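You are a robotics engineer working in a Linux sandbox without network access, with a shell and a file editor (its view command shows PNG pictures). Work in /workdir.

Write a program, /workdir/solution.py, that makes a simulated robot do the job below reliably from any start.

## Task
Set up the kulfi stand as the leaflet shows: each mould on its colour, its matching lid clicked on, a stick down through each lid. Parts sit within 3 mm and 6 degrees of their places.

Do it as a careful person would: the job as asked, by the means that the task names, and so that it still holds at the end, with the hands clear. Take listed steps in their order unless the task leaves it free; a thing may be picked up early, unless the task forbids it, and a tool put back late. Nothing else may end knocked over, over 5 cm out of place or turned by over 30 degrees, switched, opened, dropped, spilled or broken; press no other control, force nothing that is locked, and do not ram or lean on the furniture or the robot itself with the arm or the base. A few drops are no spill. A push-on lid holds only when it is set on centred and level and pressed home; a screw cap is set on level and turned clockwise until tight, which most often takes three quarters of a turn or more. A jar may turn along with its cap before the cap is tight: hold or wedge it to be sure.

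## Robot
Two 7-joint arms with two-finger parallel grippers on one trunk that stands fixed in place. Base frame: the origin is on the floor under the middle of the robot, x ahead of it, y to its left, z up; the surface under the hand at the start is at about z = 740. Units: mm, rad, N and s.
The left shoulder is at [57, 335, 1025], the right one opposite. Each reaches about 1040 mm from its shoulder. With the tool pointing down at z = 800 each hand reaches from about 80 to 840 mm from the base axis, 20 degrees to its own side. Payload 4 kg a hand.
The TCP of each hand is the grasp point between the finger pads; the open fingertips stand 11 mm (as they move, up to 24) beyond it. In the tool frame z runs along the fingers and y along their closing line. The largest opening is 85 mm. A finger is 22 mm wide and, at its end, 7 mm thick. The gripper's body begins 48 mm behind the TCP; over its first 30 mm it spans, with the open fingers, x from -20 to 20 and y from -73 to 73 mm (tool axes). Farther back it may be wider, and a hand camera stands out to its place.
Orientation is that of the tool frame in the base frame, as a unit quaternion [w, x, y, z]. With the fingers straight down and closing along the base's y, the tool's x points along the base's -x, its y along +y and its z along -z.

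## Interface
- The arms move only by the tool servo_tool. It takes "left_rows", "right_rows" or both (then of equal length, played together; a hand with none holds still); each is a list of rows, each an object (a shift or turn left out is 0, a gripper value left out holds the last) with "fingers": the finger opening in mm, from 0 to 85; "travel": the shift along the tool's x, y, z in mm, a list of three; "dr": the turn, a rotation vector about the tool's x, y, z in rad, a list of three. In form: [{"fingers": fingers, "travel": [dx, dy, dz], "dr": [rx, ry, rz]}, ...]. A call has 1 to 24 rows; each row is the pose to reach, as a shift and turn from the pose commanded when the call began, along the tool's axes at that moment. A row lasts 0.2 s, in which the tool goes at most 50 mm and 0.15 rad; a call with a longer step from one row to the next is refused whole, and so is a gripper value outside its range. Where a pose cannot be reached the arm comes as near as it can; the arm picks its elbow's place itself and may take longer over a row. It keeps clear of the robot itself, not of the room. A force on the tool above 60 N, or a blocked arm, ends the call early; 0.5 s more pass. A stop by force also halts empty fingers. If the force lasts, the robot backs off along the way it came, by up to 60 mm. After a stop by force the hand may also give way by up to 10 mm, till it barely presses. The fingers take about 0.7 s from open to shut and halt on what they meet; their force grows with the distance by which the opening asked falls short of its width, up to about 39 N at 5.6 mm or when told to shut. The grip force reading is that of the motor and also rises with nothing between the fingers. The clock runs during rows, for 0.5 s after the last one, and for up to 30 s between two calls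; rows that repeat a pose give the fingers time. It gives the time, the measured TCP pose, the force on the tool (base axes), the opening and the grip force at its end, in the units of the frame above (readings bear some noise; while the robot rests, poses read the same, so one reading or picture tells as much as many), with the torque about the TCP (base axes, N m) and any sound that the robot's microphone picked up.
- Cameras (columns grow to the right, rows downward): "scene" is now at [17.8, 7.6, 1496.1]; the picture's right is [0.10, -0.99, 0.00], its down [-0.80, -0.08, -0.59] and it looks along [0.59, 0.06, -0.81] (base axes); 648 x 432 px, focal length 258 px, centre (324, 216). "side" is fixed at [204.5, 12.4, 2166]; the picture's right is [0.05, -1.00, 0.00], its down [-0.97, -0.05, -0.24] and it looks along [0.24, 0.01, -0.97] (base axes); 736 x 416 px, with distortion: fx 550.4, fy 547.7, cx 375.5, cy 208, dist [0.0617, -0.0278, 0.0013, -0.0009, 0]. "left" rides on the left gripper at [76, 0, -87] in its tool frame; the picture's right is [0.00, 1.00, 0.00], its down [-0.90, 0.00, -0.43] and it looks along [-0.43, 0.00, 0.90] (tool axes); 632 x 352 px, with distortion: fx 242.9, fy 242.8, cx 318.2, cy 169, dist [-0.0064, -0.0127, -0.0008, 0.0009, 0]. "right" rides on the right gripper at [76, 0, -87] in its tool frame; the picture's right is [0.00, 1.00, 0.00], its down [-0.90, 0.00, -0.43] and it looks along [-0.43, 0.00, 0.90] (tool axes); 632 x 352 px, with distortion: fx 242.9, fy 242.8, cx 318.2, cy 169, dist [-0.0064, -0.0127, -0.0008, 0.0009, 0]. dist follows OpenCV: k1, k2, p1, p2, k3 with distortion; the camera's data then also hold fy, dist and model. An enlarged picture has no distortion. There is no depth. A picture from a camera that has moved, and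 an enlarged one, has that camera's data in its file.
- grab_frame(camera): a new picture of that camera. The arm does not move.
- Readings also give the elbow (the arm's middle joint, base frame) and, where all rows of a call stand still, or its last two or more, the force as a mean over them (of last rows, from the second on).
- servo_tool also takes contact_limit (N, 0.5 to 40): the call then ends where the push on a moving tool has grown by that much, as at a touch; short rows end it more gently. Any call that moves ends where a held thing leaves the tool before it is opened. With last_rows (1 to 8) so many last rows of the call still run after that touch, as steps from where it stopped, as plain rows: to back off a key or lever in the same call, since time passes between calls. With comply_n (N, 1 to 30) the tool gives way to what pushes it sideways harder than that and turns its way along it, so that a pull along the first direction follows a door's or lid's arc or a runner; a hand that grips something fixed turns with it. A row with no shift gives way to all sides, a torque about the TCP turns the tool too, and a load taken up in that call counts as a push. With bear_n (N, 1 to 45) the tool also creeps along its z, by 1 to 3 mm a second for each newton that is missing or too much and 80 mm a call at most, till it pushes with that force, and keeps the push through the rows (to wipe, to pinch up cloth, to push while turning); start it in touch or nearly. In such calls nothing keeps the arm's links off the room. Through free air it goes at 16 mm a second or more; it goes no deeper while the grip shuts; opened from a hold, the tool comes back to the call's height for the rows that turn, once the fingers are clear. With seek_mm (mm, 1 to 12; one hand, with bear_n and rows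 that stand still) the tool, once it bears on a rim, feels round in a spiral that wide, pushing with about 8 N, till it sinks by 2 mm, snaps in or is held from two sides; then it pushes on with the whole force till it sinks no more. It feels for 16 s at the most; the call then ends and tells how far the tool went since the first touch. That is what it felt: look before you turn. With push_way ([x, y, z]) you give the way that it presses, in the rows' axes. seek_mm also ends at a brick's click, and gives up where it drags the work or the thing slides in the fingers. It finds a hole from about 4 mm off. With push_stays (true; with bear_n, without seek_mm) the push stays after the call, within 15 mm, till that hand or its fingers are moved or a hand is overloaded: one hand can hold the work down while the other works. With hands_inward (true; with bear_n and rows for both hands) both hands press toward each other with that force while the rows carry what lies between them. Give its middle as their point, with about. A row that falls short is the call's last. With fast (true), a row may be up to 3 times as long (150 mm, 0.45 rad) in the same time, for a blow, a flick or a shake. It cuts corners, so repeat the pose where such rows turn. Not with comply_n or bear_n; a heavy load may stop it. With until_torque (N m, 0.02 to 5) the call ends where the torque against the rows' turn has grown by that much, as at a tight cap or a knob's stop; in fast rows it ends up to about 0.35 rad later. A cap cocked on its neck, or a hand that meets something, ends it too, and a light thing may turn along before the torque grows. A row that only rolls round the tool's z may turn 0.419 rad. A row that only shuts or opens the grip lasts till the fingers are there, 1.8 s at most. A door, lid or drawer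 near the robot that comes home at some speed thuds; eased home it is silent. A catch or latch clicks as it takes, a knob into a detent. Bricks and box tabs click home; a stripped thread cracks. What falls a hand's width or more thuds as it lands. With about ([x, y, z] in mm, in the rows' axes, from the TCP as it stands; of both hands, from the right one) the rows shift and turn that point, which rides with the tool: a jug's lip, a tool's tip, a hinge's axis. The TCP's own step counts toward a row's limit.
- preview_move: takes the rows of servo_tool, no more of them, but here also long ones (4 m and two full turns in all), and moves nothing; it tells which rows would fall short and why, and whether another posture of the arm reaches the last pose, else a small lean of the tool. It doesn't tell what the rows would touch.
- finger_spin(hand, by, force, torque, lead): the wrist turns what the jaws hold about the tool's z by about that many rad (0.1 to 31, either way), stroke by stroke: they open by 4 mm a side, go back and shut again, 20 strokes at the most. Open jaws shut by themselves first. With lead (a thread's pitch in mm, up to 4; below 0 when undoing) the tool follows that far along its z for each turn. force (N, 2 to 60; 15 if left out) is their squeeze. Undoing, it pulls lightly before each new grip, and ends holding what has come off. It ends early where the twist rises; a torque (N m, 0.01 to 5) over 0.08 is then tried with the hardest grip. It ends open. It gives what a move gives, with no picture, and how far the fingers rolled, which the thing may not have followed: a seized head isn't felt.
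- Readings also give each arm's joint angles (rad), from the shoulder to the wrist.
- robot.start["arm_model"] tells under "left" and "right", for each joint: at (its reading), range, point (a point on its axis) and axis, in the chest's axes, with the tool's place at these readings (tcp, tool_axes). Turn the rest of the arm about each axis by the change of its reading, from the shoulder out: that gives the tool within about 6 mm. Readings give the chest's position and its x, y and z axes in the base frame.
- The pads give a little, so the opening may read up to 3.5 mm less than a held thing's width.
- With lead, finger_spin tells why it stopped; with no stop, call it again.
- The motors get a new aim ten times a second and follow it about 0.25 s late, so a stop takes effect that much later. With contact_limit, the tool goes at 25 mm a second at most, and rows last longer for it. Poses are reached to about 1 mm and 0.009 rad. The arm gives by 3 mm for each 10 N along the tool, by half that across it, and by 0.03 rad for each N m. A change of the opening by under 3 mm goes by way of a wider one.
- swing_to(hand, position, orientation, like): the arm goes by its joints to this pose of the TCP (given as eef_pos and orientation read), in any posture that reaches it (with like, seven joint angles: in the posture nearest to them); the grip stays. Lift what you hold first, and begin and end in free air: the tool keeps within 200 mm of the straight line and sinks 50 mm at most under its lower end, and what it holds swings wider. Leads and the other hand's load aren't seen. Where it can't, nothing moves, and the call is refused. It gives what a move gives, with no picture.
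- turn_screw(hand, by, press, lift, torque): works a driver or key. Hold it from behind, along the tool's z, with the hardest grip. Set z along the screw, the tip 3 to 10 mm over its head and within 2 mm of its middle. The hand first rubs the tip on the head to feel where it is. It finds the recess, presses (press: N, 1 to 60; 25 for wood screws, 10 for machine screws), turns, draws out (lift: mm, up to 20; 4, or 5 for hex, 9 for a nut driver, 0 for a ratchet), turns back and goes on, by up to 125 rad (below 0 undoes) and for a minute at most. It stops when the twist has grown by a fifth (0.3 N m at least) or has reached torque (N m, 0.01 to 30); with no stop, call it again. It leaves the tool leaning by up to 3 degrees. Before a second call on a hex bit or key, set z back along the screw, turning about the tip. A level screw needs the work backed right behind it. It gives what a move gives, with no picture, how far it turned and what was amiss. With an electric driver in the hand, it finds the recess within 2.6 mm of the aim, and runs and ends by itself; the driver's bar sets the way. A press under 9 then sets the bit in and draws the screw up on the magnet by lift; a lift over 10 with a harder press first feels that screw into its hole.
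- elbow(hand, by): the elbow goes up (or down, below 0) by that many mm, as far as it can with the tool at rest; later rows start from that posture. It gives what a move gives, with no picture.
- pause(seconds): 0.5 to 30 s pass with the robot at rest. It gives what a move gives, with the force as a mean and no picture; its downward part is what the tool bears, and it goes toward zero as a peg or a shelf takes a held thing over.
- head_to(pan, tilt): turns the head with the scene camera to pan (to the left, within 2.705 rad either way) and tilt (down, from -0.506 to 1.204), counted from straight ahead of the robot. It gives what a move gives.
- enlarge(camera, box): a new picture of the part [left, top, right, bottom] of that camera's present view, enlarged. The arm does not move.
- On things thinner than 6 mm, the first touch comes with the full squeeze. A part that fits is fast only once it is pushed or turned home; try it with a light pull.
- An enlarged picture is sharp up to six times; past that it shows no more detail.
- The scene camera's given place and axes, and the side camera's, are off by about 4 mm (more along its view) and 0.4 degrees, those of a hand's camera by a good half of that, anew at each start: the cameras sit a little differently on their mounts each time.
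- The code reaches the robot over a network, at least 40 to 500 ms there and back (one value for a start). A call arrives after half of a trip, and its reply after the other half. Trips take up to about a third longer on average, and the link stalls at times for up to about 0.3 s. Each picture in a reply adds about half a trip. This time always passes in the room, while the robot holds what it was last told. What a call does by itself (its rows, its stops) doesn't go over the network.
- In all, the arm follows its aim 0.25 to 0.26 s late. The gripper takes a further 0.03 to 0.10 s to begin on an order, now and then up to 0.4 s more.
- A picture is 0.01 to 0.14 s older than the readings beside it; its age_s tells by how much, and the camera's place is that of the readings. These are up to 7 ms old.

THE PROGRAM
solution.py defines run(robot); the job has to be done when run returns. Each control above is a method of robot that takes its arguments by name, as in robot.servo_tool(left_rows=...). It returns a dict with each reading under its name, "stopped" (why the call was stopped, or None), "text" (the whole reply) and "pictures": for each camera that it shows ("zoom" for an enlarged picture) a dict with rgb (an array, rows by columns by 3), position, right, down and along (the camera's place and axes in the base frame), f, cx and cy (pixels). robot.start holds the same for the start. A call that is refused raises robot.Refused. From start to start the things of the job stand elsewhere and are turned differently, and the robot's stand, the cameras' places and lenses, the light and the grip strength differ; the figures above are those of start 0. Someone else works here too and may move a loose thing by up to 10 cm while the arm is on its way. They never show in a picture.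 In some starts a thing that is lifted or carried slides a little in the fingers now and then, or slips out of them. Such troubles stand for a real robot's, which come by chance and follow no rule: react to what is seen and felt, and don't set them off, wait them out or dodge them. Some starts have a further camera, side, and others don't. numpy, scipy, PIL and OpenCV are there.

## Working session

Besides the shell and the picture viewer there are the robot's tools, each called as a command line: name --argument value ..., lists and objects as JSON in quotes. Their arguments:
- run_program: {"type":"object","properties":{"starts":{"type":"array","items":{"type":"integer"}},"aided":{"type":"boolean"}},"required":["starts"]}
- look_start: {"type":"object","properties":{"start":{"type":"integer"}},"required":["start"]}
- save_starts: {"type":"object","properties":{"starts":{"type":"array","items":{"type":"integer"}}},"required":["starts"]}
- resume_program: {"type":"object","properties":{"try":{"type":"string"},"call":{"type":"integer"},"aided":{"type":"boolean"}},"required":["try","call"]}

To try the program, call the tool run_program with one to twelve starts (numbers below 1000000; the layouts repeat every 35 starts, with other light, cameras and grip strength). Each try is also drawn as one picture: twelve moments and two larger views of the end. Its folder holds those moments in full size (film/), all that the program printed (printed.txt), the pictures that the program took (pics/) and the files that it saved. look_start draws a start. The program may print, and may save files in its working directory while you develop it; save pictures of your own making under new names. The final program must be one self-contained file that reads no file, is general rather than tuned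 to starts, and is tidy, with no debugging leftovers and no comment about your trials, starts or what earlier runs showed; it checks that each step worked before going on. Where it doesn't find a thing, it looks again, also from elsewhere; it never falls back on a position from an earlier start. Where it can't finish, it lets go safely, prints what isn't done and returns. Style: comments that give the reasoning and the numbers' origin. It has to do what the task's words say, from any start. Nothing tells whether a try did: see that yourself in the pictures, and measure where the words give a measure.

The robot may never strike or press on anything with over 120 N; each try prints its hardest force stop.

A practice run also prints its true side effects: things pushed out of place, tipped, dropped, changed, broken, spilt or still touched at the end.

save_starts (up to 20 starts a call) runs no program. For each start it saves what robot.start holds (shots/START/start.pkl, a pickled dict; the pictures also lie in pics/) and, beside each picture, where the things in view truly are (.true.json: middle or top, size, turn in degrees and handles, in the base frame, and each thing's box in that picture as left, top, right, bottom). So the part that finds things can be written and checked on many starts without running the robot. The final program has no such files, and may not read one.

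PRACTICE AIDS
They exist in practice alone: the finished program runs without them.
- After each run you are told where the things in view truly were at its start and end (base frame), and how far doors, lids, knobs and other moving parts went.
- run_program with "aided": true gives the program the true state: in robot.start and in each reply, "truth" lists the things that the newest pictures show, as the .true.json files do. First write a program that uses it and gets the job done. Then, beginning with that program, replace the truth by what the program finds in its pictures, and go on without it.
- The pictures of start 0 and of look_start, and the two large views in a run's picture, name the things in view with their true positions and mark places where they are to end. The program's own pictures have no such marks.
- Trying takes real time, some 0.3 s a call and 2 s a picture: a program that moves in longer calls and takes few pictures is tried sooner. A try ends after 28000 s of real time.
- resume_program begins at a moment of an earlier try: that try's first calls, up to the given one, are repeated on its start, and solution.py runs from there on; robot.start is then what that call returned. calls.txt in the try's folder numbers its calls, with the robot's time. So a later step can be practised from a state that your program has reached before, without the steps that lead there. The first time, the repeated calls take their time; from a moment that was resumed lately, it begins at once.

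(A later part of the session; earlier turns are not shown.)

```bash
cd /workdir; ls runs | tail -20; cat dev/show.py dev/lib.py; sed -n 1,400p runs/015_start1/log.txt | cut -c1-200 | grep -v "^\[.*\]     fit" | sed -n 1,170p
```

```text
007_start13
007_start17
007_start4
007_start5
007_start9
008_start1
009_start0
010_start0
011_start0
012_start0
012_start1
013_start1
013_start2
013_start3
013_start4
014_start2
015_start1
015_start19
015_start2
015_start3
from lib import *
import sys
SH={t.name:t.shape for t in Scene().things}
def getview(run,n):
    d=glob.glob(f'{_d}/../runs/{run}*')[0] if not os.path.isdir(run) else run
    F={f['n']:f for f in pickle.load(open(d+'/fits.pkl','rb'))}; f=F[n]
    cam=Camera(); cam.error=f['fits'][-1][-1] if f['fits'] else f['error']; cam.table=f['table'] if f['table'] is not None else [g['table'] for g in F.values() if g['name']==f['name']][-1]
    v=loadpic(sorted((p for p in glob.glob(d+'/pics/*.png') if '/000_' not in p),key=lambda p:int(os.path.basename(p).split('_')[0]))[sorted(F).index(n)],cam); v.hidden=cv2.imdecode(f['hidden'],0); v.tool=f['tool'] and Pose(*f['tool']); v.fits=f['fits']; v.truth=f.get('truth'); v.name=f['name']
    return v
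import lib; _d=lib._d
if __name__=='__main__':
    ims=[]; mat=None
    for a in sys.argv[1:]:
        if a.startswith('m='): mat=a[2:]; continue
        run,ns=a.split(':')
        for n in ns.split(','):
            v=getview(run,int(n)); best={}
            for f in v.fits:
                if f[0] not in best or f[5]>best[f[0]][5]: best[f[0]]=f
            im=draw(v,[(SH[k],Pose(f[3],f[4])) for k,f in best.items()])
            c,_=cv2.findContours(v.hidden,cv2.RETR_LIST,cv2.CHAIN_APPROX_NONE); cv2.drawContours(im,c,-1,(255,0,0),1)
            cv2.putText(im,f'{run}:{n}',(5,15),0,.5,(255,255,255)); ims.append(im)
            if mat: ims.append(v.shade(mat))
    sheet(ims,2)
import glob,pickle,os
_d=os.path.dirname(os.path.abspath(__file__))
exec(''.join(open(os.path.join(_d,f)).read() for f in ['p1_base.py','p1b_dims.py','p2_vision.py','p3_arm.py','p4_scene.py','p5_plan.py','p6_job.py']))
np.set_printoptions(precision=2,suppress=True,linewidth=190)
def load(f):
    T,S=pickle.load(open(f,'rb')); cams={c:Camera() for c in('scene','left','right')}
    for c in cams:
        px=np.concatenate([p['rgb'].reshape(-1,3)[::7] for p in S if p['cam']==c and 'dist' not in p and p['tag'] in('survey','stand')][-3:])
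        a,b=chroma(px); cams[c].table=np.array([np.median(a),np.median(b)])
    V=[]
    for p in S:
        v=View(p,cams[p['cam']]); v.tag=p['tag']; v.cam=p['cam']; v.tool=p.get('tool'); V.append(v)
    return T,V,cams
def draw(v,items,s=1):
    im=cv2.resize(v.rgb.astype(np.uint8),None,fx=s,fy=s,interpolation=cv2.INTER_CUBIC)
    for shape,pose in items:
        for e in shape.edges(pose.inverse()(v.eye)):
            if len(e.points)==0: continue
            for u in v.project(pose(e.points))[v.sees(pose(e.points))]:
                if abs(u).max()<5000: cv2.circle(im,(int((u[0]*s-.5)*16),int((u[1]*s-.5)*16)),12,(0,255,255) if e.kind else (255,255,0),-1,cv2.LINE_AA,4)
    return im
def sheet(ims,cols,out='/tmp/a.png',s=1):
    h=max(i.shape[0] for i in ims); w=max(i.shape[1] for i in ims); M=np.zeros((h*(-(-len(ims)//cols)),w*cols,3),np.uint8)
    for k,i in enumerate(ims):
        if i.ndim==2: i=np.dstack([i*255]*3)
        M[k//cols*h:k//cols*h+i.shape[0],k%cols*w:k%cols*w+i.shape[1]]=i
    cv2.imwrite(out,cv2.resize(M,None,fx=s,fy=s,interpolation=cv2.INTER_AREA)[...,::-1])
SETS=sorted(glob.glob(_d+'/../runs/00[67]*/shots.pkl'))
def thing(T,n): return [t for t in T if n in t['name']]
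def resid(shape,pose,views,reach=1.0,creases=True):
    P=[];R=[];C=[]
    for v in views:
        m=match_edges(shape,pose,v,reach,creases)
        if not m: continue
        r=((m[2]-v.project(pose(m[0])))*m[1]).sum(1)/v.scale(pose(m[0]))
        P.append(m[0][m[3]]);R.append(r[m[3]]);C.append(m[4][m[3]])
    return np.concatenate(P),np.concatenate(R),np.concatenate(C)
import json
def loadpic(f,cam):
    p=json.load(open(f[:-4]+'.json')); p['rgb']=cv2.imread(f)[...,::-1]; return View(p,cam)
[7 t14] SURVEY 4 missing [] [('stand', 569, 2, 751, 0), ('leaflet', 773, 18, 740, 0), ('board wit', 611, 281, 750, 0), ('board wit', 606, -268, 750, 0), ('holder', 597, 323, 754, 1), ('orange mo', 465
[23 t57] CALIB right [574.8   0.5 750.7] -90.15 [ 0.1  0.4 -5.8 -0.2 -0.2  0.1]
[43 t95] CALIB left [574.5   0.9 750.7] -90.04 [ 1.   1.3  3.8  0.1 -0.3 -0.1]
[43 t95] SURVEY 4 missing [] [('stand', 575, 1, 751, 0), ('leaflet', 781, 17, 740, 0), ('board wit', 616, 281, 750, 0), ('board wit', 612, -270, 750, 0), ('holder', 604, 323, 754, 0), ('orange mo', 47
[46 t101]   seen holder [604.4 323.7 753.3] tilt 0  ERR [-0.6  0.7 -0.7] tilt 0
[51 t109]   last look [-0.1 -0.2 -0. ]
[52 t111]   settle err [ 0.1  0.3 -0.4] [-0.1  0.1 -0.1]
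[53 t113]   sink to 772.5 at 771.2 touched False F [-0.8 -0.7  0.6]
[54 t115]   grip 0 -> 56.0 F [0.1 0.3 0.7]
[56 t118] FETCHED holder left lean -0 cost 0.5 [-0.6  0.  17.8] 
[62 t128]   in hand [ 0.3 -0.3 18. ] lean -0.1 0.2  ERR [-0.2  0.8 -0.1] tilt 0
[71 t141]   settle err [-0.2  0.2  0.6] [0.  0.1 0. ]
[72 t143]   sink to 816.0 at 818.8 touched True F [ 1.2  0.1 -0.7]
[73 t145]   grip 66.0 -> 66.7 F [-0.6 -0.6  0.5]
[78 t152] JUDGED 1 holder True [ 0.5 -0.3 -0.6] tilt 0.3  ERR [-0.9  1.4 -0.6] tilt 0
[82 t159]   seen orange mould [470.7 -93.4 782.6] tilt 0  ERR [-0.3  0.6  0.6] tilt 0
[85 t163]   last look [-0.2 -0.1  0. ]
[85 t163]   settle err [-0.3  0.5  0.1] [-0.2  0.1 -0.1]
[86 t166]   sink to 828.3 at 828.5 touched False F [ 0.2  0.3 -0.6]
[87 t168]   grip 0 -> 43.1 F [ 0.1 -0.7 -0.6]
[88 t170] FETCHED orange mould left lean -0 cost 0.0 [0.2 0.  8.8] 
[94 t178]   in hand [ 0.3 -0.1  8.9] lean 0.1 0.2  ERR [-1.   0.6 -0.5] tilt 0
[98 t184]   settle err [ 0.2 -0.2  0.7] [ 0.2  0.2 -0.1]
[99 t188]   sink to 836.2 at 840.0 touched True F [ 0.3 -0.4  1.3]
[100 t190]   grip 52.8 -> 53.1 F [-0.7 -0.4  0.3]
[103 t194] JUDGED 1 orange mould True [ 1.2 -0.2  0.6] tilt 0.2  ERR [0.  0.5 0.8] tilt 0
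[108 t204]   seen green mould [ 432.2 -320.8  782.4] tilt 0  ERR [0.2 0.2 0.4] tilt 0
[112 t210]   last look [-0.2  0.2 -0. ]
[114 t213]   settle err [ 0.3  0.2 -1.7] [ 0.1 -0.2  0.2]
[115 t215]   sink to 828.1 at 828.2 touched False F [-0.5  0.   0.3]
[116 t217]   grip 0 -> 42.9 F [-0.5 -0.6  1.1]
[118 t220] FETCHED green mould right lean -0 cost 0.0 [1.  0.  8.7] 
[124 t230]   in hand [ 1.  -0.3  9.1] lean -0.1 -0.1  ERR [-0.1 -0.  -0.6] tilt 0
[128 t235]   settle err [-0.2 -0.   0.2] [ 0.   0.3 -0.1]
[129 t239]   sink to 836.4 at 839.5 touched True F [-0.9  0.6  1.3]
[130 t241]   grip 52.8 -> 53.0 F [-0.1 -0.5 -0.6]
[134 t246] JUDGED 1 green mould True [0.7 1.1 0.7] tilt 0.2  ERR [ 0.4 -0.3  0.9] tilt 0
[138 t256]   seen pink mould [668.8  81.8 782.4] tilt 0  ERR [-0.2  0.8  0.4] tilt 0
[141 t260]   last look [-0.1 -0.1  0. ]
[142 t263]   settle err [ 0.2  0.4 -0.5] [-0.  -0.1  0.2]
[143 t265]   sink to 828.1 at 828.5 touched False F [ 0.   0.4 -0.5]
[144 t267]   grip 0 -> 43.2 F [ 0.3 -0.3  0. ]
[145 t269] FETCHED pink mould left lean -5 cost 0.2 [-0.2  0.   9. ] 
[151 t278]   in hand [-0.6  0.3  8.7] lean -4.9 1.1  ERR [-0.2  0.5  0.2] tilt 1
[154 t282]   settle err [-0.6  0.3 -1.3] [ 0.2 -0.1  0.1]
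[155 t286]   sink to 836.0 at 839.5 touched True F [0.3 0.4 1.4]
[156 t288]   grip 52.8 -> 53.3 F [-0.5 -0.7  0.5]
[160 t293] JUDGED 1 pink mould True [-0.8  0.3  0.8] tilt 0.4  ERR [-0.2  0.   1. ] tilt 0
[167 t307]   seen blue mould [708.1 -81.5 782.5] tilt 0  ERR [ 0.1  0.5 -0.5] tilt 0
[171 t313]   last look [-0.4  0.3 -0. ]
[171 t313]   settle err [ 0.2 -0.6  0.2] [ 0.2 -0.  -0. ]
[172 t316]   sink to 828.2 at 828.9 touched False F [ 0.1 -0.1  0.6]
[173 t318]   grip 0 -> 43.8 F [-0.2  1.  -0.8]
[174 t320] FETCHED blue mould right lean -5 cost 0.5 [-1.2  0.   9.2] 
[180 t329]   in hand [-0.9 -0.7  9.8] lean -5.0 0.5  ERR [-0.3  0.5 -0.1] tilt 0
[185 t336]   settle err [0.2 0.5 0.1] [ 0.2  0.1 -0.3]
[186 t340]   sink to 837.1 at 840.5 touched True F [-0.3  1.4 -0.3]
[187 t342]   grip 52.8 -> 53.2 F [ 0.7 -0.7  0.2]
[191 t347] JUDGED 1 blue mould True [ 2.  -0.1  0.6] tilt 0.3  ERR [-0.5  0.6  0.8] tilt 0
[196 t355]   seen blue lid [ 653.8 -348.6  756. ] tilt 0  ERR [-0.2 -0.6  0.5] tilt 0
[199 t360]   last look [-0. -0. -0.]
[200 t362]   settle err [-0.3  0.5  0.6] [0.  0.1 0.2]
[201 t364]   sink to 773.1 at 774.1 touched False F [ 0.  -0.5  0.5]
[202 t366]   grip 0 -> 51.2 F [ 0.   0.7 -0.5]
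[204 t369] FETCHED blue lid right lean -0 cost 0.0 [ 0.4  0.  18.1] 
[210 t379]   in hand [ 0.5 -0.  18.8] lean 0.3 -0.2  ERR [-0.1 -0.2 -0.4] tilt 0
[215 t386]   settle err [-0.3 -0.3  0.3] [-0.2 -0.3 -0.2]
[216 t388]   sink to 849.0 at 858.3 touched True F [ 0.7 -0.1 -0.5]
[221 t394]   in hand [ 0.5 -0.4 18.6] lean 0.3 -0.2  ERR [ 0.5  0.6 -0.6] tilt 0
[228 t404]   settle err [0.6 1.6 0.7] [-0.   0.1 -0.2]
[229 t406]   sink to 848.8 at 859.4 touched True F [-0.6  1.1  0. ]
[233 t411]   in hand [ 0.4 -0.2 19.3] lean 0.6 -0.1  ERR [ 0.2  0.3 -0.3] tilt 0
[240 t420]   settle err [-0.7  0.1 -0.5] [ 0.1 -0.2 -0.1]
[241 t422]   sink to 849.5 at 852.6 touched True F [-1.   0.1  0.5]
[242 t424]    press [575.  -93.8 852.4] aim [576.  -94.8 851.1] F [-0.1 -1.   3.5]
[243 t425]    press [574.6 -94.1 852.3] aim [576.  -94.8 849.6] F [1.  0.  5.6]
[244 t426]    press [574.6 -93.7 852.2] aim [576.  -94.8 848.1] F [-0.9  0.2  8.3]
[245 t428]    press [575.7 -93.3 851.9] aim [576.  -94.8 846.6] F [-0.5 -0.8 10.4]
[246 t429]    press [575.  -93.4 852. ] aim [575.  -94.8 845.1] F [ 0.4 -0.6 10.6]
[247 t430]   !! servo_tool None snap [ 329.2  559.8 1060.9] [574.6 -93.5 851.1]
[247 t430]    press [574.6 -93.5 851.1] aim [575.  -94.8 843.6] F [-1.3 -0.7 12.6]
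[248 t432]    press [575.1 -93.1 851.1] aim [575.  -94.8 842.1] F [-2.9 -0.2 15.4]
[249 t433]   pressed True [-1.2  0.7 -1.1] [0.8 0.6 2.3]
[250 t435]   grip 60.26 -> 60.1 F [-0.2  0.   0.2]
[254 t440] JUDGED 1 blue lid False [-0.3 -0.8 -1.1] tilt 0.3  ERR [ 0.1 -0.1 -1.4] tilt 0
[260 t452] JUDGED 2 blue lid True [-0.7 -0.3 -1. ] tilt 0.2  ERR [-0.2  0.3 -1.3] tilt 0
[266 t461]   seen green lid [ 726.9 -272.1  755.7] tilt 0  ERR [-0.1 -0.1  0.2] tilt 0
[269 t465]   last look [ 0.  0. -0.]
[271 t469]   settle err [-0.   0.1  0.6] [-0.1  0.2  0.2]
[272 t471]   sink to 772.9 at 772.2 touched False F [-0.1  0.4  0. ]
[273 t473]   grip 0 -> 51.0 F [ 1.   0.7 -0.2]
[275 t476] FETCHED green lid right lean -0 cost 0.3 [ 1.3  0.  16.5] 
[281 t485]   in hand [ 1.2 -0.7 17.1] lean 0.3 0.0  ERR [-0.4  0.1 -1. ] tilt 0
[289 t496]   settle err [-0.2  0.1  0.3] [ 0.1 -0.2 -0.2]
[290 t499]   sink to 847.3 at 850.7 touched True F [-0.5  0.9  0.4]
[291 t500]    press [575.1  29.6 851. ] aim [575.9  29.4 849.2] F [-0.9  1.4  2.8]
[292 t501]    press [575.   30.1 850.4] aim [575.9  30.4 847.7] F [-0.6  1.1  5.5]
[293 t503]    press [575.3  30.5 850.3] aim [575.9  30.4 846.2] F [-0.2  0.4  6.8]
[294 t504]    press [575.9  30.5 850.3] aim [575.9  30.4 844.7] F [-0.9  0.1  8.7]
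[295 t505]    press [575.1  30.8 850.1] aim [574.9  30.4 843.2] F [-0.5  0.2 10.5]
[296 t507]   !! servo_tool None snap [ 329.3  559.7 1061. ] [574.8  30.8 849.3]
[296 t507]    press [574.8  30.8 849.3] aim [574.9  30.4 841.7] F [-0.5  0.   9.8]
[297 t508]    press [575.3  30.8 849.3] aim [574.9  30.4 840.2] F [-1.4 -0.4 11.7]
[298 t510]   pressed True [1.5 1.6 0.9] [-0.6 -0.1  0. ]
[299 t512]   grip 60.26 -> 60.5 F [-0.3 -0.1  0. ]
[303 t517] JUDGED 1 green lid True [ 1.1  1.3 -0.3] tilt 0.1  ERR [-0.2  1.  -0.6] tilt 0
[307 t526]   seen orange lid [ 555.3 -418.   746. ] tilt 0  ERR [0.3 0.  0.5] tilt 0
[310 t530]   last look [ 0.1  0.2 -0. ]
[310 t530]   settle err [ 0.2 -0.2 -0.6] [-0.2  0.2  0.1]
[311 t532]   sink to 763.1 at 762.4 touched False F [-0.5  0.6 -0.6]
[312 t535]   grip 0 -> 51.3 F [-0.1 -0.1 -0.2]
[313 t536] FETCHED orange lid right lean -0 cost 0.4 [ 0.4  0.  16.4] 
[319 t547]   in hand [-0.2  0.  17.1] lean 0.1 -0.3  ERR [-0.4  0.2  0. ] tilt 0
[325 t556]   settle err [-0.2 -0.  -0.5] [ 0.1  0.2 -0.2]
[326 t558]   sink to 847.2 at 850.7 touched True F [0.3 0.3 1.4]
[327 t559]    press [575.4  93.7 850.6] aim [575.3  92.7 849.2] F [ 0.6 -0.4  2.8]
[328 t560]    press [575.4  93.9 850.6] aim [575.3  92.7 847.7] F [ 0.2 -1.1  4.4]
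[329 t562]    press [574.5  93.  850.5] aim [575.3  91.7 846.2] F [0.5 0.7 6.3]
[330 t563]    press [575.9  93.4 850.5] aim [576.3  91.7 844.7] F [-1.1 -0.4  9. ]
[331 t564]    press [575.7  93.  850.5] aim [576.3  91.7 843.2] F [ 0.3  0.7 10.9]
[332 t566]    press [575.8  92.9 850.5] aim [576.3  91.7 841.7] F [ 0.4 -0.7  9.3]
[333 t567]   !! servo_tool None snap [ 329.3  559.7 1061. ] [576.   93.5 849.3]
[333 t567]    press [576.   93.5 849.3] aim [576.3  91.7 840.2] F [-1.1 -0.4 10.6]
[334 t568]    press [576.5  93.4 849.3] aim [576.3  91.7 838.7] F [-0.8 -0.3 13.5]
[335 t570]   pressed True [ 0.2 -0.2 -0.7] [0.  0.6 2.1]
[336 t572]   grip 60.26 -> 59.8 F [ 0.   0.1 -0.9]
[339 t575] JUDGED 1 orange lid False [ 0.7 -0.6 -0.7] tilt 0.4  ERR [-0.5  0.1 -1.1] tilt 0
[345 t587] JUDGED 2 orange lid False [ 0.7 -0.6 -0.7] tilt 0.4  ERR [-0.5  0.1 -1.1] tilt 0
[350 t597]   seen pink lid [ 815.1 -330.3  746.1] tilt 0  ERR [0.1 0.7 0.6] tilt 0
[355 t605]   last look [-0.1 -0.2 -0. ]
[355 t605]   settle err [-0.5 -0.5  0. ] [-0.   0.1 -0.1]
[356 t608]   sink to 765.1 at 764.5 touched False F [-0.4 -0.6  0.3]
[357 t610]   grip 0 -> 50.9 F [-0.7 -0.2 -0.1]
[359 t613] FETCHED pink lid right lean -12 cost 1.8 [-3.3  0.  18.1] 
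[365 t624]   in hand [-2.7 -0.7 19.1] lean -11.4 0.3  ERR [-0.7  0.3 -0.1] tilt 0
[372 t634]   settle err [-0.7 -0.1  1.2] [ 0.2 -0.2  0.1]
[373 t636]   sink to 849.4 at 853.4 touched True F [0.2 0.8 0.6]
[374 t637]    press [574.6 -32.3 853.2] aim [574.6 -31.7 851.9] F [-1.  -0.4  2.9]
[375 t638]    press [575.3 -31.1 853.1] aim [574.6 -30.7 850.4] F [-0.1 -1.5  5.4]
[376 t640]    press [575.3 -30.7 853. ] aim [574.6 -30.7 848.9] F [-0.6 -0.2  7.5]
[377 t641]    press [575.5 -31.2 853. ] aim [574.6 -31.7 847.4] F [-0.4  0.7  8.2]
[378 t643]    press [575.2 -30.8 852.8] aim [573.6 -31.7 845.9] F [-0.9  0.5 11.2]
[379 t644]   !! servo_tool None snap [ 329.3  559.7 1061. ] [574.7 -31.2 851.9]
[379 t644]    press [574.7 -31.2 851.9] aim [573.6 -32.7 844.4] F [ 0.3  1.1 12. ]
[380 t646]    press [574.8 -31.2 851.9] aim [573.6 -32.7 842.9] F [-1.1 -0.3 15.6]
[381 t647]   pressed True [-0.  -0.9 -0.3] [0.2 0.7 2.5]
[382 t649]   grip 60.26 -> 60.4 F [ 0.3 -0.5  0.2]
[387 t655] JUDGED 1 pink lid True [-0.3 -1.2  0.1] tilt 0.2  ERR [-0.8  0.5 -0.2] tilt 0
[393 t666]   seen stick for the green mould [593.1 220.  817.5] tilt 1  ERR [ 1.1 -0.   0.5] tilt 0
[397 t672]   last look [-0.3 -0.  -0. ]
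[398 t674]   settle err [-0.4 -0.1  0.2] [ 0.  -0.1 -0.3]
[399 t677]   sink to 879.9 at 878.3 touched False F [ 0.3 -0.2  0.2]
[400 t679]   grip 0 -> 5.3 F [ 0.4 -0.6 -1. ]
[401 t681] FETCHED stick for the green mould left lean -0 cost 0.0 [ 2.6  0.  10.3] 
[406 t688]   in hand [ 0.4 -0.4 12.5] lean 0.2 -0.0  ERR [-2.3  0.8 -2.1] tilt 0
[412 t696]   settle err [-0.5 -0.4 -0.6] [-0.1 -0.1  0. ]
[414 t704]   sink to 874.0 at 883.8 touched True F [ 0.1 -0.2  0.5]
[415 t706]   grip 16.0 -> 15.9 F [-0.7  0.5 -0.4]
[418 t709] JUDGED 1 stick for the green mould True [ 1.   0.3 -2.2] tilt 0.1  ERR [-1.3  1.  -1.2] tilt 0
[422 t714]   seen stick for the orange mould [519.1 200.4 817.4] tilt 0  ERR [0.1 0.4 0.4] tilt 0
[425 t718]   last look [-1.   0.3 -0. ]
[427 t721]   settle err [ 0.5  0.3 -1. ] [ 0.2 -0.2 -0. ]
[428 t724]   sink to 879.9 at 878.0 touched False F [ 0.2  0.4 -0.4]
[429 t726]   grip 0 -> 5.8 F [ 0.3 -0.1 -0.4]
[430 t728] FETCHED stick for the orange mould left lean -0 cost 0.0 [ 0.1  0.  10.1] 
[435 t735]   in hand [-2.2  0.5 12.5] lean 0.5 -0.1  ERR [-0.9  1.9 -2.2] tilt 0
[436 t735] PRINT The orange lid is not where it was.
[442 t742] SURVEY 439 missing [] [('stand', 575, 1, 751, 0), ('leaflet', 781, 17, 740, 0), ('board wit', 614, 281, 750, 0), ('board wit', 612, -269, 750, 0)]
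[445 t751]   in hand [-3.4  0.3 14.3] lean 0.9 -0.1  ERR [-1.4  3.  -3.9] tilt 1
[446 t751] PRINT The orange lid is not where it was.
```

```bash
cd /workdir/dev; grep -n "fit" ../runs/015_start1/log.txt | sed -n '/406/,+12p' | cut -c1-170 | head -30; python3 show.py m=bamboo 015_start1:406,435,436
```

```text
236:[406 t688]     fit 406 stick for the green mould [501.7  31.8 932.9] d [-1.9  0.8 -2.1] tilt 0.1 sup 1.00 fill 0.98 n 85
238:[407 t688]     fit 407 green lid [575.8  32.6 833.1] d [-0.  -0.4  0.2] tilt 0.3 sup 1.00 fill 1.00 n 137
242:[418 t709]     fit 418 stick for the green mould [575.7  32.  820.8] d [-0.1 -0.6 -2.2] tilt 0.1 sup 1.00 fill 1.00 n 51
244:[422 t714]     fit 422 stick for the orange mould [519.1 200.4 817.4] d [ 0.  -1.6 -0.1] tilt 0.3 sup 1.00 fill 0.66 n 104
246:[425 t718]     fit 425 stick for the orange mould [518.1 200.7 817.3] d [-1.   0.3 -0.2] tilt 1.0 sup 0.98 fill 0.77 n 103
252:[435 t735]     fit 435 stick for the orange mould [505.1  94.9 933.8] d [-1.   1.6 -2.4] tilt 1.0 sup 0.96 fill 0.98 n 81
254:[436 t735]     fit 436 orange lid [575.2  92.8 832.6] d [-0.3 -0.2  0.2] tilt 0.1 sup 0.85 fill 0.00 n 165
257:[445 t751]     fit 445 stick for the orange mould [505.6  95.  934.1] d [-0.1  0.9 -1.8] tilt 0.3 sup 0.90 fill 0.99 n 82
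259:[446 t751]     fit 446 orange lid [575.4  92.8 832.7] d [-0.1 -0.2  0.2] tilt 0.1 sup 0.86 fill 0.00 n 166
262:[456 t769]     fit 456 stick for the orange mould [504.1  95.3 934. ] d [-0.6  0.6 -1.8] tilt 0.2 sup 0.94 fill 0.82 n 82
264:[457 t769]     fit 457 orange lid [575.4  92.7 832.6] d [-0.2 -0.3  0.1] tilt 0.2 sup 0.83 fill 0.00 n 159
267:[467 t786]     fit 467 stick for the orange mould [503.9  94.6 933.5] d [-0.4  0.3 -1.3] tilt 0.1 sup 0.99 fill 0.92 n 82
269:[468 t786]     fit 468 orange lid [575.2  92.9 832.6] d [-0.3 -0.1  0.1] tilt 0.2 sup 0.82 fill 0.00 n 160
```

View /tmp/a.png

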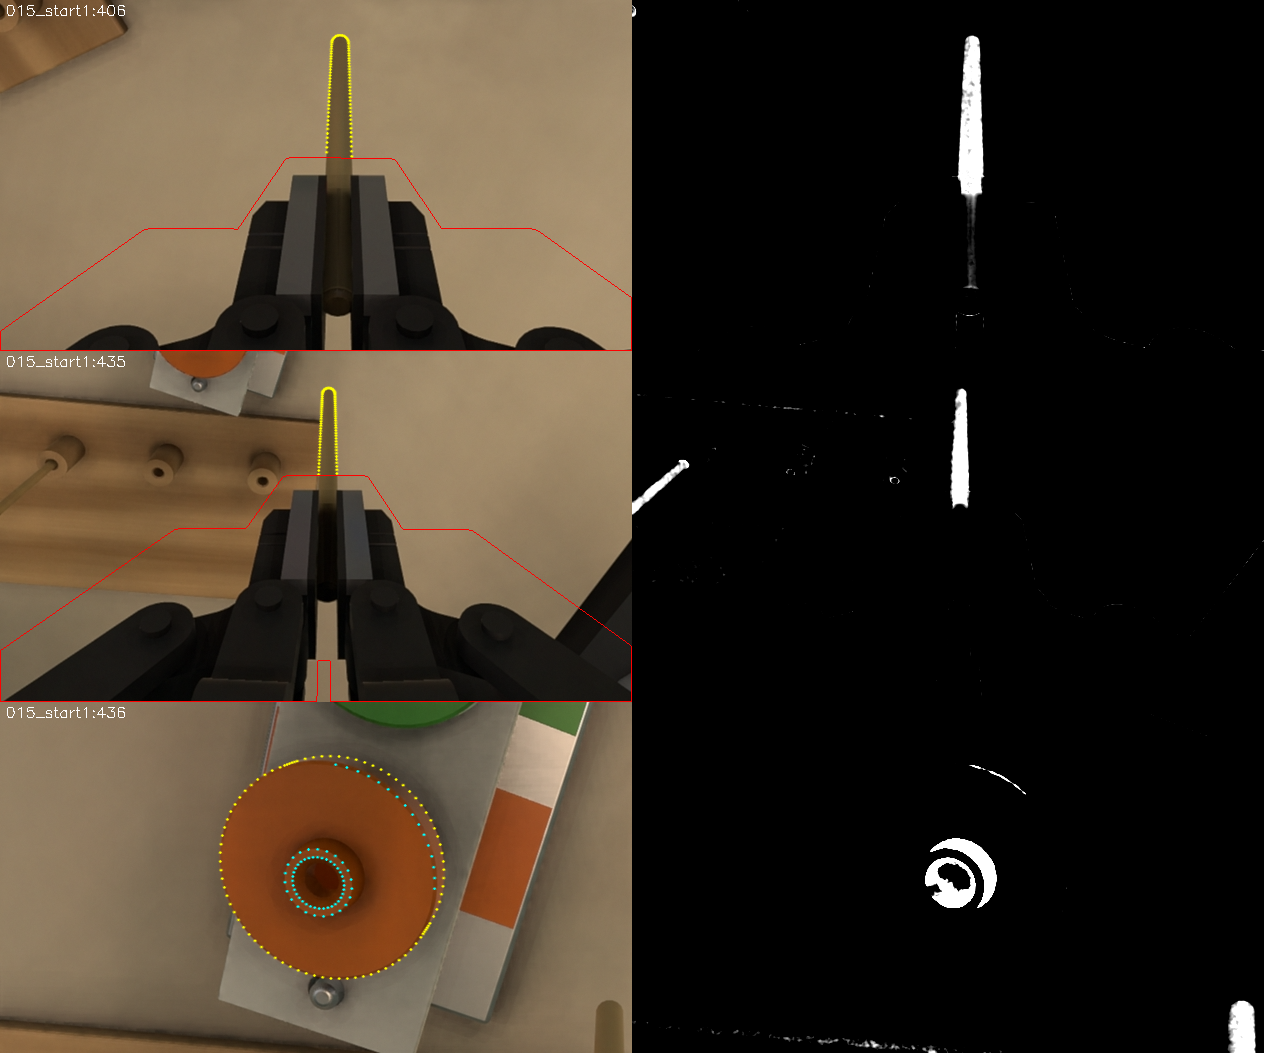

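```bash
cd /workdir; grep -v "     fit" runs/015_start3/log.txt | cut -c1-170 | grep -v " press \[" | sed -n '/seen stick/,$p' | head -75
```

```text
[297 t462]   seen stick for the orange mould [514.1 248.4 817.5] tilt 0  ERR [ 1.1 -0.6  0.5] tilt 0
[300 t465]   last look [-0.8 -0.  -0. ]
[301 t466]   settle err [ 0.1 -0.3 -0.3] [-0.  -0.2 -0.1]
[302 t469]   sink to 879.9 at 879.5 touched False F [0.  0.3 0.1]
[303 t470]   grip 0 -> 5.7 F [-0.5 -0.3  0. ]
[304 t472] FETCHED stick for the orange mould left lean -0 cost 0.0 [-0.6  0.  11.6] 
[307 t475]   in hand [-1.9  0.6 12.8] lean 0.5 -0.2  ERR [-0.  -0.4 -1.4] tilt 0
[312 t480]   settle err [-0.4  0.   0.1] [-0.  -0.1 -0. ]
[314 t488]   sink to 874.3 at 884.7 touched True F [-0.1 -0.2  1.1]
[315 t490]   grip 16.0 -> 15.9 F [0.4 0.8 0.7]
[318 t493] JUDGED 1 stick for the orange mould True [-0.4 -0.1 -2.3] tilt 0.1  ERR [ 0.1 -1.  -1.3] tilt 0
[321 t496]   seen stick for the pink mould [662.1 281.8 817.4] tilt 1  ERR [ 1.1 -0.2  0.4] tilt 0
[324 t498]   last look [-0.5 -0.1 -0. ]
[325 t500]   settle err [ 0.  -0.4  0.1] [-0.2 -0.3 -0.2]
[326 t502]   sink to 879.9 at 879.9 touched False F [-0.1 -0.4  0.3]
[327 t504]   grip 0 -> 6.1 F [-0.5  0.7  1.6]
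[328 t506] FETCHED stick for the pink mould left lean -0 cost 0.0 [ 0.8  0.  12. ] 
[332 t512]   in hand [ 3.9  0.5 12.5] lean -14.2 0.6  ERR [-8.2 -1.   1.3] tilt 1
[336 t516]   settle err [-0.3  0.5 -0. ] [ 0.2 -0.  -0.2]
[337 t519]   sink to 872.6 at 961.9 touched True F [-0.4 -0.5  1.1]
[340 t522]   in hand [ 5.8  0.2 11.1] lean -7.1 0.4  ERR [-2.9 -1.1  1. ] tilt 18
[344 t527]   settle err [0.1 0.  0.7] [-0.2 -0.1 -0.3]
[345 t529]   sink to 871.8 at 966.8 touched True F [-0.5  0.1  0.8]
[348 t532]   in hand [ 9.2  0.5 11.2] lean -12.1 0.7  ERR [-4.3 -1.1  0.8] tilt 12
[353 t538]   settle err [ 0.3  0.1 -0.8] [ 0.1  0.2 -0.3]
[355 t544]   sink to 870.5 at 894.7 touched True F [-0.2  0.7  0.9]
[356 t546]   grip 16.0 -> 16.0 F [-0.2  0.1  0.3]
[359 t548] JUDGED 1 stick for the pink mould False [ 3.4  0.3 12.1] tilt 0.2  ERR [   2.3 -124.5   13.1] tilt 0
[364 t559] STAND MOVED [575.1  49.3 750.7] -89.96
[364 t559] JUDGED 2 stick for the pink mould False [ 3.1  1.2 12.1] tilt 0.2  ERR [   2.3 -124.5   13.1] tilt 0
[364 t559] PRINT The stick for the pink mould is not in its seat.
[370 t565] SURVEY 367 missing ['stick for the pink mould'] [('stand', 575, 49, 751, 0), ('leaflet', 770, 55, 740, 0), ('board wit', 613, 326, 750, 0), ('board wit', 602, 
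[424 t675] PRINT The stick for the pink mould is not to be seen.
[430 t679] SURVEY 427 missing ['stick for the pink mould'] [('stand', 575, 49, 751, 0), ('leaflet', 770, 56, 740, 0), ('board wit', 613, 326, 750, 0), ('board wit', 602, 
[434 t686]   seen stick for the green mould [588.  264.3 817.5] tilt 0  ERR [ 1.  -0.7  0.5] tilt 0
[437 t690]   last look [-0.5  0.2 -0. ]
[439 t692]   settle err [-0.3  0.3 -0.3] [ 0.   0.  -0.1]
[440 t695]   sink to 879.9 at 879.8 touched False F [ 1.8 -0.4  0.9]
[441 t697]   grip 0 -> 5.9 F [0.2 0.4 0.2]
[442 t698] FETCHED stick for the green mould left lean -0 cost 0.0 [ 0.5  0.  11.8] 
[447 t704]   in hand [-1.9 -0.2 13.9] lean 0.4 -0.1  ERR [-0.1  1.1 -2.4] tilt 0
[448 t704] PRINT The green lid is not where it was.
[454 t710] SURVEY 451 missing ['stick for the pink mould'] [('stand', 575, 49, 751, 0), ('leaflet', 770, 55, 740, 0), ('board wit', 613, 326, 750, 0), ('board wit', 602, 
[456 t716]   in hand [-2.3 -0.3 14.7] lean 0.3 -0.1  ERR [-0.3  0.3 -3.6] tilt 0
[457 t716] PRINT The green lid is not where it was.
[463 t722] SURVEY 460 missing [] [('stand', 575, 49, 751, 0), ('leaflet', 770, 55, 740, 0), ('board wit', 613, 326, 750, 0), ('board wit', 602, -239, 750, 0), ('stick for
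[465 t728]   in hand [-1.9 -0.1 15.2] lean 0.5 -0.1  ERR [-1.1  0.9 -3.7] tilt 0
[466 t728] PRINT The green lid is not where it was.
[472 t734] SURVEY 469 missing [] [('stand', 575, 49, 751, 0), ('leaflet', 770, 55, 740, 0), ('board wit', 613, 326, 750, 0), ('board wit', 602, -239, 750, 0), ('stick for
[474 t740]   in hand [-1.8  0.3 15.7] lean 0.0 -0.0  ERR [-0.2  1.2 -3.8] tilt 1
[475 t740] PRINT The green lid is not where it was.
[482 t747] SURVEY 479 missing [] [('stand', 575, 49, 751, 0), ('leaflet', 770, 55, 740, 0), ('board wit', 613, 326, 750, 0), ('board wit', 602, -239, 750, 0), ('stick for
[485 t754]   in hand [-1.6  0.1 16.2] lean -0.0 -0.1  ERR [-0.7  0.7 -4.7] tilt 0
[486 t754] PRINT The green lid is not where it was.
[493 t760] SURVEY 490 missing [] [('stand', 575, 49, 751, 0), ('leaflet', 770, 55, 740, 0), ('board wit', 613, 326, 750, 0), ('board wit', 602, -239, 750, 0), ('stick for
[496 t768]   in hand [-1.6 -0.1 16.4] lean -0.1 -0.1  ERR [-0.6  0.8 -5. ] tilt 0
[497 t768] PRINT The green lid is not where it was.
[504 t774] SURVEY 501 missing [] [('stand', 575, 49, 751, 0), ('leaflet', 770, 55, 740, 0), ('board wit', 613, 326, 750, 0), ('board wit', 602, -239, 750, 0), ('stick for
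[507 t781]   in hand [-1.6  0.2 16.6] lean -0.5 -0.0  ERR [-0.6  0.6 -5.5] tilt 0
[508 t781] PRINT The green lid is not where it was.
[515 t788] SURVEY 512 missing [] [('stand', 575, 49, 751, 0), ('leaflet', 770, 55, 740, 0), ('board wit', 613, 326, 750, 0), ('board wit', 602, -239, 750, 0), ('stick for
[517 t794]   in hand [-1.3 -0.3 16.8] lean -0.3 -0.0  ERR [-0.9  0.4 -4.7] tilt 0
[518 t794] PRINT The green lid is not where it was.
[524 t799] SURVEY 521 missing [] [('stand', 575, 49, 751, 0), ('leaflet', 770, 55, 740, 0), ('board wit', 613, 326, 750, 0), ('board wit', 602, -239, 750, 0), ('stick for
[526 t805]   in hand [-1.6  0.  17.2] lean -0.7 0.0  ERR [-0.1  0.2 -5.9] tilt 0
[527 t805] PRINT The green lid is not where it was.
[533 t811] SURVEY 530 missing [] [('stand', 575, 49, 751, 0), ('leaflet', 770, 55, 740, 0), ('board wit', 613, 326, 750, 0), ('board wit', 602, -239, 750, 0), ('stick for
[536 t818]   in hand [-1.4  0.1 17.1] lean -0.4 -0.1  ERR [-0.6  0.6 -5.6] tilt 0
[537 t818] PRINT The green lid is not where it was.
[543 t824] SURVEY 540 missing [] [('stand', 575, 49, 751, 0), ('leaflet', 770, 55, 740, 0), ('board wit', 613, 326, 750, 0), ('board wit', 602, -239, 750, 0), ('stick for
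[545 t829]   in hand [-1.4 -0.3 17.3] lean -0.7 -0.0  ERR [ 0.   1.  -5.2] tilt 0
[546 t829] PRINT The green lid is not where it was.
[553 t836] SURVEY 550 missing [] [('stand', 575, 49, 751, 0), ('leaflet', 770, 55, 740, 0), ('board wit', 613, 326, 750, 0), ('board wit', 602, -239, 750, 0), ('stick for
[556 t843]   in hand [-1.7  0.3 17.5] lean -0.8 -0.0  ERR [-0.5  0.2 -6.2] tilt 0
[557 t843] PRINT The green lid is not where it was.
```

```bash
cd /workdir; grep -v "     fit" runs/015_start19/log.txt | cut -c1-420 | grep -v " press \[" | head -50; cat dev/t10.py
```

```text
[7 t8] SURVEY 4 missing [] [('stand', 568, -2, 751, 0), ('leaflet', 761, -1, 740, 0), ('board wit', 607, 268, 750, 0), ('board wit', 609, -277, 750, 0), ('holder', 596, 311, 754, 1), ('orange mo', 647, -271, 792, 2), ('green mou', 457, -14, 782, 1), ('pink moul', 568, -335, 792, 2), ('blue moul', 647, -125, 757, 81), ('orange li', 439, -156, 746, 1), ('green lid', 788, -351, 751, 1), ('pink lid', 475, -379, 756, 18),
[19 t38] CALIB right [575.5   0.2 750.7] -89.86 [-4.  -0.8  2.8  0.1  0.2 -0.1]
[32 t61] CALIB left [575.3  -0.4 750.7] -90.05 [-1.2 -2.6  1.   0.   0.   0. ]
[32 t61] SURVEY 4 missing [] [('stand', 575, 0, 751, 0), ('leaflet', 769, 0, 740, 0), ('board wit', 614, 270, 750, 0), ('board wit', 616, -275, 750, 0), ('holder', 604, 313, 754, 0), ('orange mo', 653, -270, 792, 2), ('green mou', 464, -12, 782, 1), ('pink moul', 574, -334, 792, 2), ('blue moul', 654, -124, 757, 81), ('orange li', 445, -154, 746, 1), ('green lid', 795, -350, 751, 1), ('pink lid', 481, -378, 756, 18),
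[35 t66]   seen holder [605.4 313.6 753.1] tilt 0  ERR [ 0.4 -0.4 -0.9] tilt 0
[38 t69]   last look [ 0.  -0.1 -0. ]
[40 t71]   settle err [-0.1 -0.5 -0.1] [ 0.1  0.  -0.2]
[41 t72]   sink to 772.3 at 772.1 touched False F [-0.9  0.3  0.5]
[42 t74]   grip 0 -> 56.3 F [-1.1 -0.1  0.5]
[43 t75] FETCHED holder left lean -0 cost 0.5 [-0.4  0.  19. ] 
[47 t82]   in hand [ 0.2 -0.2 18.6] lean -0.4 0.0  ERR [ 0.3 -0.9 -0.6] tilt 0
[50 t85]   settle err [-0.4  0.2 -0.1] [-0.1  0.1 -0.2]
[51 t87]   sink to 816.6 at 818.9 touched True F [0.4 0.3 1.9]
[52 t89]   grip 66.0 -> 66.4 F [-0.1  0.2  0.1]
[55 t92] JUDGED 1 holder True [ 0.5  0.3 -0.4] tilt 0.4  ERR [ 0.9 -0.8 -0.4] tilt 0
[59 t100]   seen pink mould [ 575.4 -333.7  792.5] tilt 0  ERR [0.4 0.3 0.5] tilt 0
[62 t102]   last look [ 0.1  0.1 -0. ]
[63 t103]   settle err [ 0.4 -0.3  0.6] [-0.1  0.1 -0. ]
[64 t105]   sink to 838.2 at 837.1 touched False F [-1.4  0.8 -0.6]
[65 t107]   grip 0 -> 43.4 F [-0.3  0.5  0.1]
[66 t108] FETCHED pink mould right lean -0 cost 0.0 [0.5 0.  7.5] 
[70 t113]   in hand [ 0.3 -0.5  8.2] lean 0.0 -0.1  ERR [ 1.   0.4 -0.6] tilt 0
[74 t116]   settle err [-0.4  0.3 -0.7] [ 0.1  0.2 -0.3]
[75 t120]   sink to 835.5 at 838.1 touched True F [ 0.3 -0.2 -0.5]
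[76 t122]   grip 52.8 -> 53.0 F [-0.1 -0.3  0.1]
[79 t125] JUDGED 1 pink mould True [-0.1 -0.5  0.5] tilt 0.4  ERR [ 1.3 -0.6  0.7] tilt 0
[83 t128]   seen green mould [465.6 -11.6 782.3] tilt 0  ERR [0.6 0.4 0.3] tilt 0
[86 t130]   last look [ 0.1 -0.   0. ]
[87 t132]   settle err [ 0.1  0.2 -0.8] [-0.1  0.1 -0.2]
[88 t134]   sink to 827.9 at 826.6 touched False F [ 0.7 -0.7  0.5]
[89 t135]   grip 0 -> 43.2 F [0.3 0.3 0.8]
[90 t136] FETCHED green mould right lean -0 cost 0.0 [0.7 0.  7.2] 
[94 t142]   in hand [0.1 0.2 8.6] lean 0.6 0.5  ERR [ 0.4  0.1 -0.5] tilt 1
[95 t142] STAND MOVED [576.9  -0.1 750.7] -89.10
[100 t147]   settle err [ 0.2  0.8 -1.1] [-0.   0.3  0.2]
[101 t151]   sink to 835.9 at 838.8 touched True F [-0.2 -1.  -0.8]
[102 t152]   grip 52.8 -> 53.0 F [0.5 0.1 0.2]
[105 t155] JUDGED 1 green mould True [0.9 0.9 0.3] tilt 0.4  ERR [1.3 0.8 0.5] tilt 0
[108 t158]   seen orange mould [ 654.9 -270.1  792.7] tilt 0  ERR [ 0.9 -0.1  0.7] tilt 0
[111 t161]   last look [-0.2 -0.1 -0. ]
[111 t161]   settle err [-0.1  0.2 -0.7] [ 0.3 -0.  -0.2]
[112 t163]   sink to 838.3 at 837.6 touched False F [-0.9  0.9 -0.4]
[113 t164]   grip 0 -> 43.2 F [-0.3 -0.7 -0.1]
[114 t165] FETCHED orange mould right lean -5 cost 0.3 [0.5 0.  7.9] 
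[119 t173]   in hand [-0.5 -0.2 10.7] lean -4.4 0.6  ERR [ 0.3  0.3 -2.1] tilt 0
[123 t177]   settle err [ 0.2 -0.1 -0.8] [-0.  -0.2  0.2]
[124 t181]   sink to 838.1 at 839.2 touched True F [0.2 1.1 0.3]
[125 t182]   grip 52.8 -> 52.5 F [-0.6  0.8 -1.1]
[128 t185] JUDGED 1 orange mould True [1.5 0.5 0.6] tilt 0.6  ERR [0.9 0.3 0.8] tilt 0
[131 t188]   seen blue mould [ 654.7 -123.1  756.1] tilt 82  ERR [-0.3  0.9 -0.9] tilt 83
from lib import *
import time
class FakeRig:
    last={'left_orientation':[0,0,1,0],'right_orientation':[0,0,1,0],'left_eef_pos':[0,0,0],'right_eef_pos':[0,0,0]}
def truth_scene(s):
    T={}
    for f in sorted(glob.glob(f'../shots/{s}/pics/*.true.json')):
        d=json.load(open(f)); d=[v for v in d.values() if isinstance(v,list) and v and isinstance(v[0],dict)][0]
        for t in d: T[(t['name'],tuple(t['centre']))]=t
    T=list(T.values()); S=Scene()
    t=thing(T,'stand')[0]; S.stand.pose=level([*t['centre'][:2],750.7],np.radians(t['yaw']))
    for b,t in zip(S.boards,sorted(thing(T,'board'),key=lambda t:-t['centre'][1])): b.pose=level([*t['centre'][:2],750],np.radians(t['yaw']))
    S.leaflet.pose=level([S.boards[0].pose.p[0]+155,S.boards[0].pose.p[1]-270,740])
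    t=thing(T,'holder')[0]; S.holder.pose=level(t['centre'],np.radians(t['yaw']))
    for c,m,l in zip(COLOURS,S.moulds,S.lids):
        t=thing(T,c+' kulfi')[0]; P=np.array(t['centre'])
        if t['tilt']>40:
            r=lying(rng.uniform(0,TAU),MOULD_SLOPE,740+MOULD_FOOT_R); m.pose=r.shifted((P-r(m.shape.middle))*[1,1,0])
        else: m.pose=level([*P[:2],t['foot_top_z'][0]])
        t=thing(T,c+' mould lid')[0]; P=np.array(t['centre']); ax=UP
        if t['tilt']>2:
            B=S.boards[1].pose; q=B.inverse()(P); k=np.argmax(abs(q[:2])-[90,155]); out=B.R[:,k]*np.sign(q[k]); a=np.radians(t['tilt']); ax=out*np.sin(a)+UP*np.cos(a)
        l.pose=along(P-10.5*ax,ax)
        if t['tilt']<2: l.pose.p[2]=t['foot_top_z'][0]
    for k in S.sticks: k.pose=level(S.boards[0].pose([SOCKET_X,k.socket,0]))
    return S
rng=np.random.default_rng(0)
if __name__=='__main__':
  arms=[Arm(FakeRig,n) for n in('left','right')]
  for s in range(20):
    S=truth_scene(s); o=[]; t0=time.time()
    for step in S.steps:
        while any(not p.done for p in step):
            todo=[p for p in step if not p.done]; G=[plan_grip(S,arms,p) for p in todo]; G=[g for g in G if g]
            if not G: o.append('FAIL '+str([(p.name,p.pose.p) for p in todo])); break
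            g=min(G,key=lambda g:g.cost-10*(g.part.pose.tilt>.8)); 
            o.append('%s%s%s %.1f/%d'%(g.arm.name[0].upper(),g.part.name[0],'*' if g.part.pose.tilt>.05 else '',g.cost,np.degrees(np.arcsin(-g.hold.axis[0])))+("W" if g.wayside else ""))
            g.part.done=True; g.part.pose=S.home(g.part)
        o.append('|')
    print(s,'%.0fs'%(time.time()-t0),' '.join(o))
```

```bash
cd /workdir/dev; grep "fit 33[23]\|fit 340\|fit 348" ../runs/015_start3/log.txt | cut -c1-170; python3 show.py m=bamboo 015_start3:332,340,348
```

```text
[332 t512]     fit 332 stick for the pink mould [504.3  18.2 933.9] d [-1.8 -0.7 -1.3] tilt 1.0 sup 0.77 fill 0.45 n 84
[332 t512]     fit 332 stick for the pink mould [504.2  18.2 934.1] d [-7.3 -0.7 -1.6] tilt 1.1 sup 0.77 fill 0.44 n 84
[332 t512]     fit 332 stick for the pink mould [504.4  18.2 935.6] d [ 3.8 -0.8  0.1] tilt 1.1 sup 0.75 fill 0.45 n 84
[332 t512]     fit 332 stick for the pink mould [504.1  18.2 934.3] d [-12.7  -0.6  -2.4] tilt 1.2 sup 0.76 fill 0.46 n 84
[332 t512]     fit 332 stick for the pink mould [504.3  18.2 936.6] d [ 9.1 -0.8  0.2] tilt 2.5 sup 0.76 fill 0.46 n 84
[332 t512]     fit 332 stick for the pink mould [504.1  18.2 934.4] d [-18.8  -0.6  -4.4] tilt 1.3 sup 0.79 fill 0.48 n 84
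[332 t512]     fit 332 stick for the pink mould [496.8  18.  936.3] d [ 7.7 -1.1 -1.9] tilt 14.2 sup 0.68 fill 0.86 n 75
[333 t512]     fit 333 pink lid [573.9  18.8 833.3] d [ 0.5 -1.2 -0. ] tilt 0.0 sup 1.00 fill 1.00 n 137
[340 t522]     fit 340 stick for the pink mould [512.1  20.9 938. ] d [7.8 0.4 2.2] tilt 7.3 sup 0.81 fill 1.00 n 86
[340 t522]     fit 340 stick for the pink mould [514.6  21.  937.7] d [4.9 0.5 1.3] tilt 16.0 sup 1.00 fill 0.98 n 51
[340 t522]     fit 340 stick for the pink mould [509.3  20.9 936. ] d [10.5  0.2  0.3] tilt 1.1 sup 0.77 fill 0.99 n 86
[340 t522]     fit 340 stick for the pink mould [514.5  21.  937.7] d [-0.4  0.6 -0. ] tilt 16.4 sup 1.00 fill 0.98 n 50
[340 t522]     fit 340 stick for the pink mould [493.5  20.7 936.4] d [0. 0. 0.] tilt 13.6 sup 0.00 fill 0.00 n 0
[340 t522]     fit 340 stick for the pink mould [514.5  21.  937.7] d [-6.4  0.7 -2.3] tilt 16.8 sup 1.00 fill 0.98 n 48
[340 t522]     fit 340 stick for the pink mould [487.3  20.8 938. ] d [0. 0. 0.] tilt 21.6 sup 0.00 fill 0.00 n 0
[348 t532]     fit 348 stick for the pink mould [506.8  18.  936.8] d [ 3.1 -0.5  1.6] tilt 4.6 sup 0.82 fill 0.92 n 88
[348 t532]     fit 348 stick for the pink mould [507.9  18.  934.1] d [-1.  -0.4 -2.1] tilt 11.0 sup 0.97 fill 0.83 n 78
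[348 t532]     fit 348 stick for the pink mould [505.   17.9 936.1] d [ 6.6 -0.6  1.1] tilt 0.3 sup 0.82 fill 0.95 n 88
[348 t532]     fit 348 stick for the pink mould [507.8  17.9 934.2] d [-6.2 -0.3 -3.5] tilt 11.2 sup 0.97 fill 0.82 n 78
[348 t532]     fit 348 stick for the pink mould [502.7  17.9 935.8] d [ 9.6 -0.8  0.4] tilt 5.3 sup 0.78 fill 0.99 n 88
[348 t532]     fit 348 stick for the pink mould [507.6  17.9 934.4] d [-12.   -0.2  -5.8] tilt 11.4 sup 0.95 fill 0.82 n 76
[348 t532]     fit 348 stick for the pink mould [487.   18.7 936.6] d [0. 0. 0.] tilt 22.0 sup 0.00 fill 0.00 n 0
```

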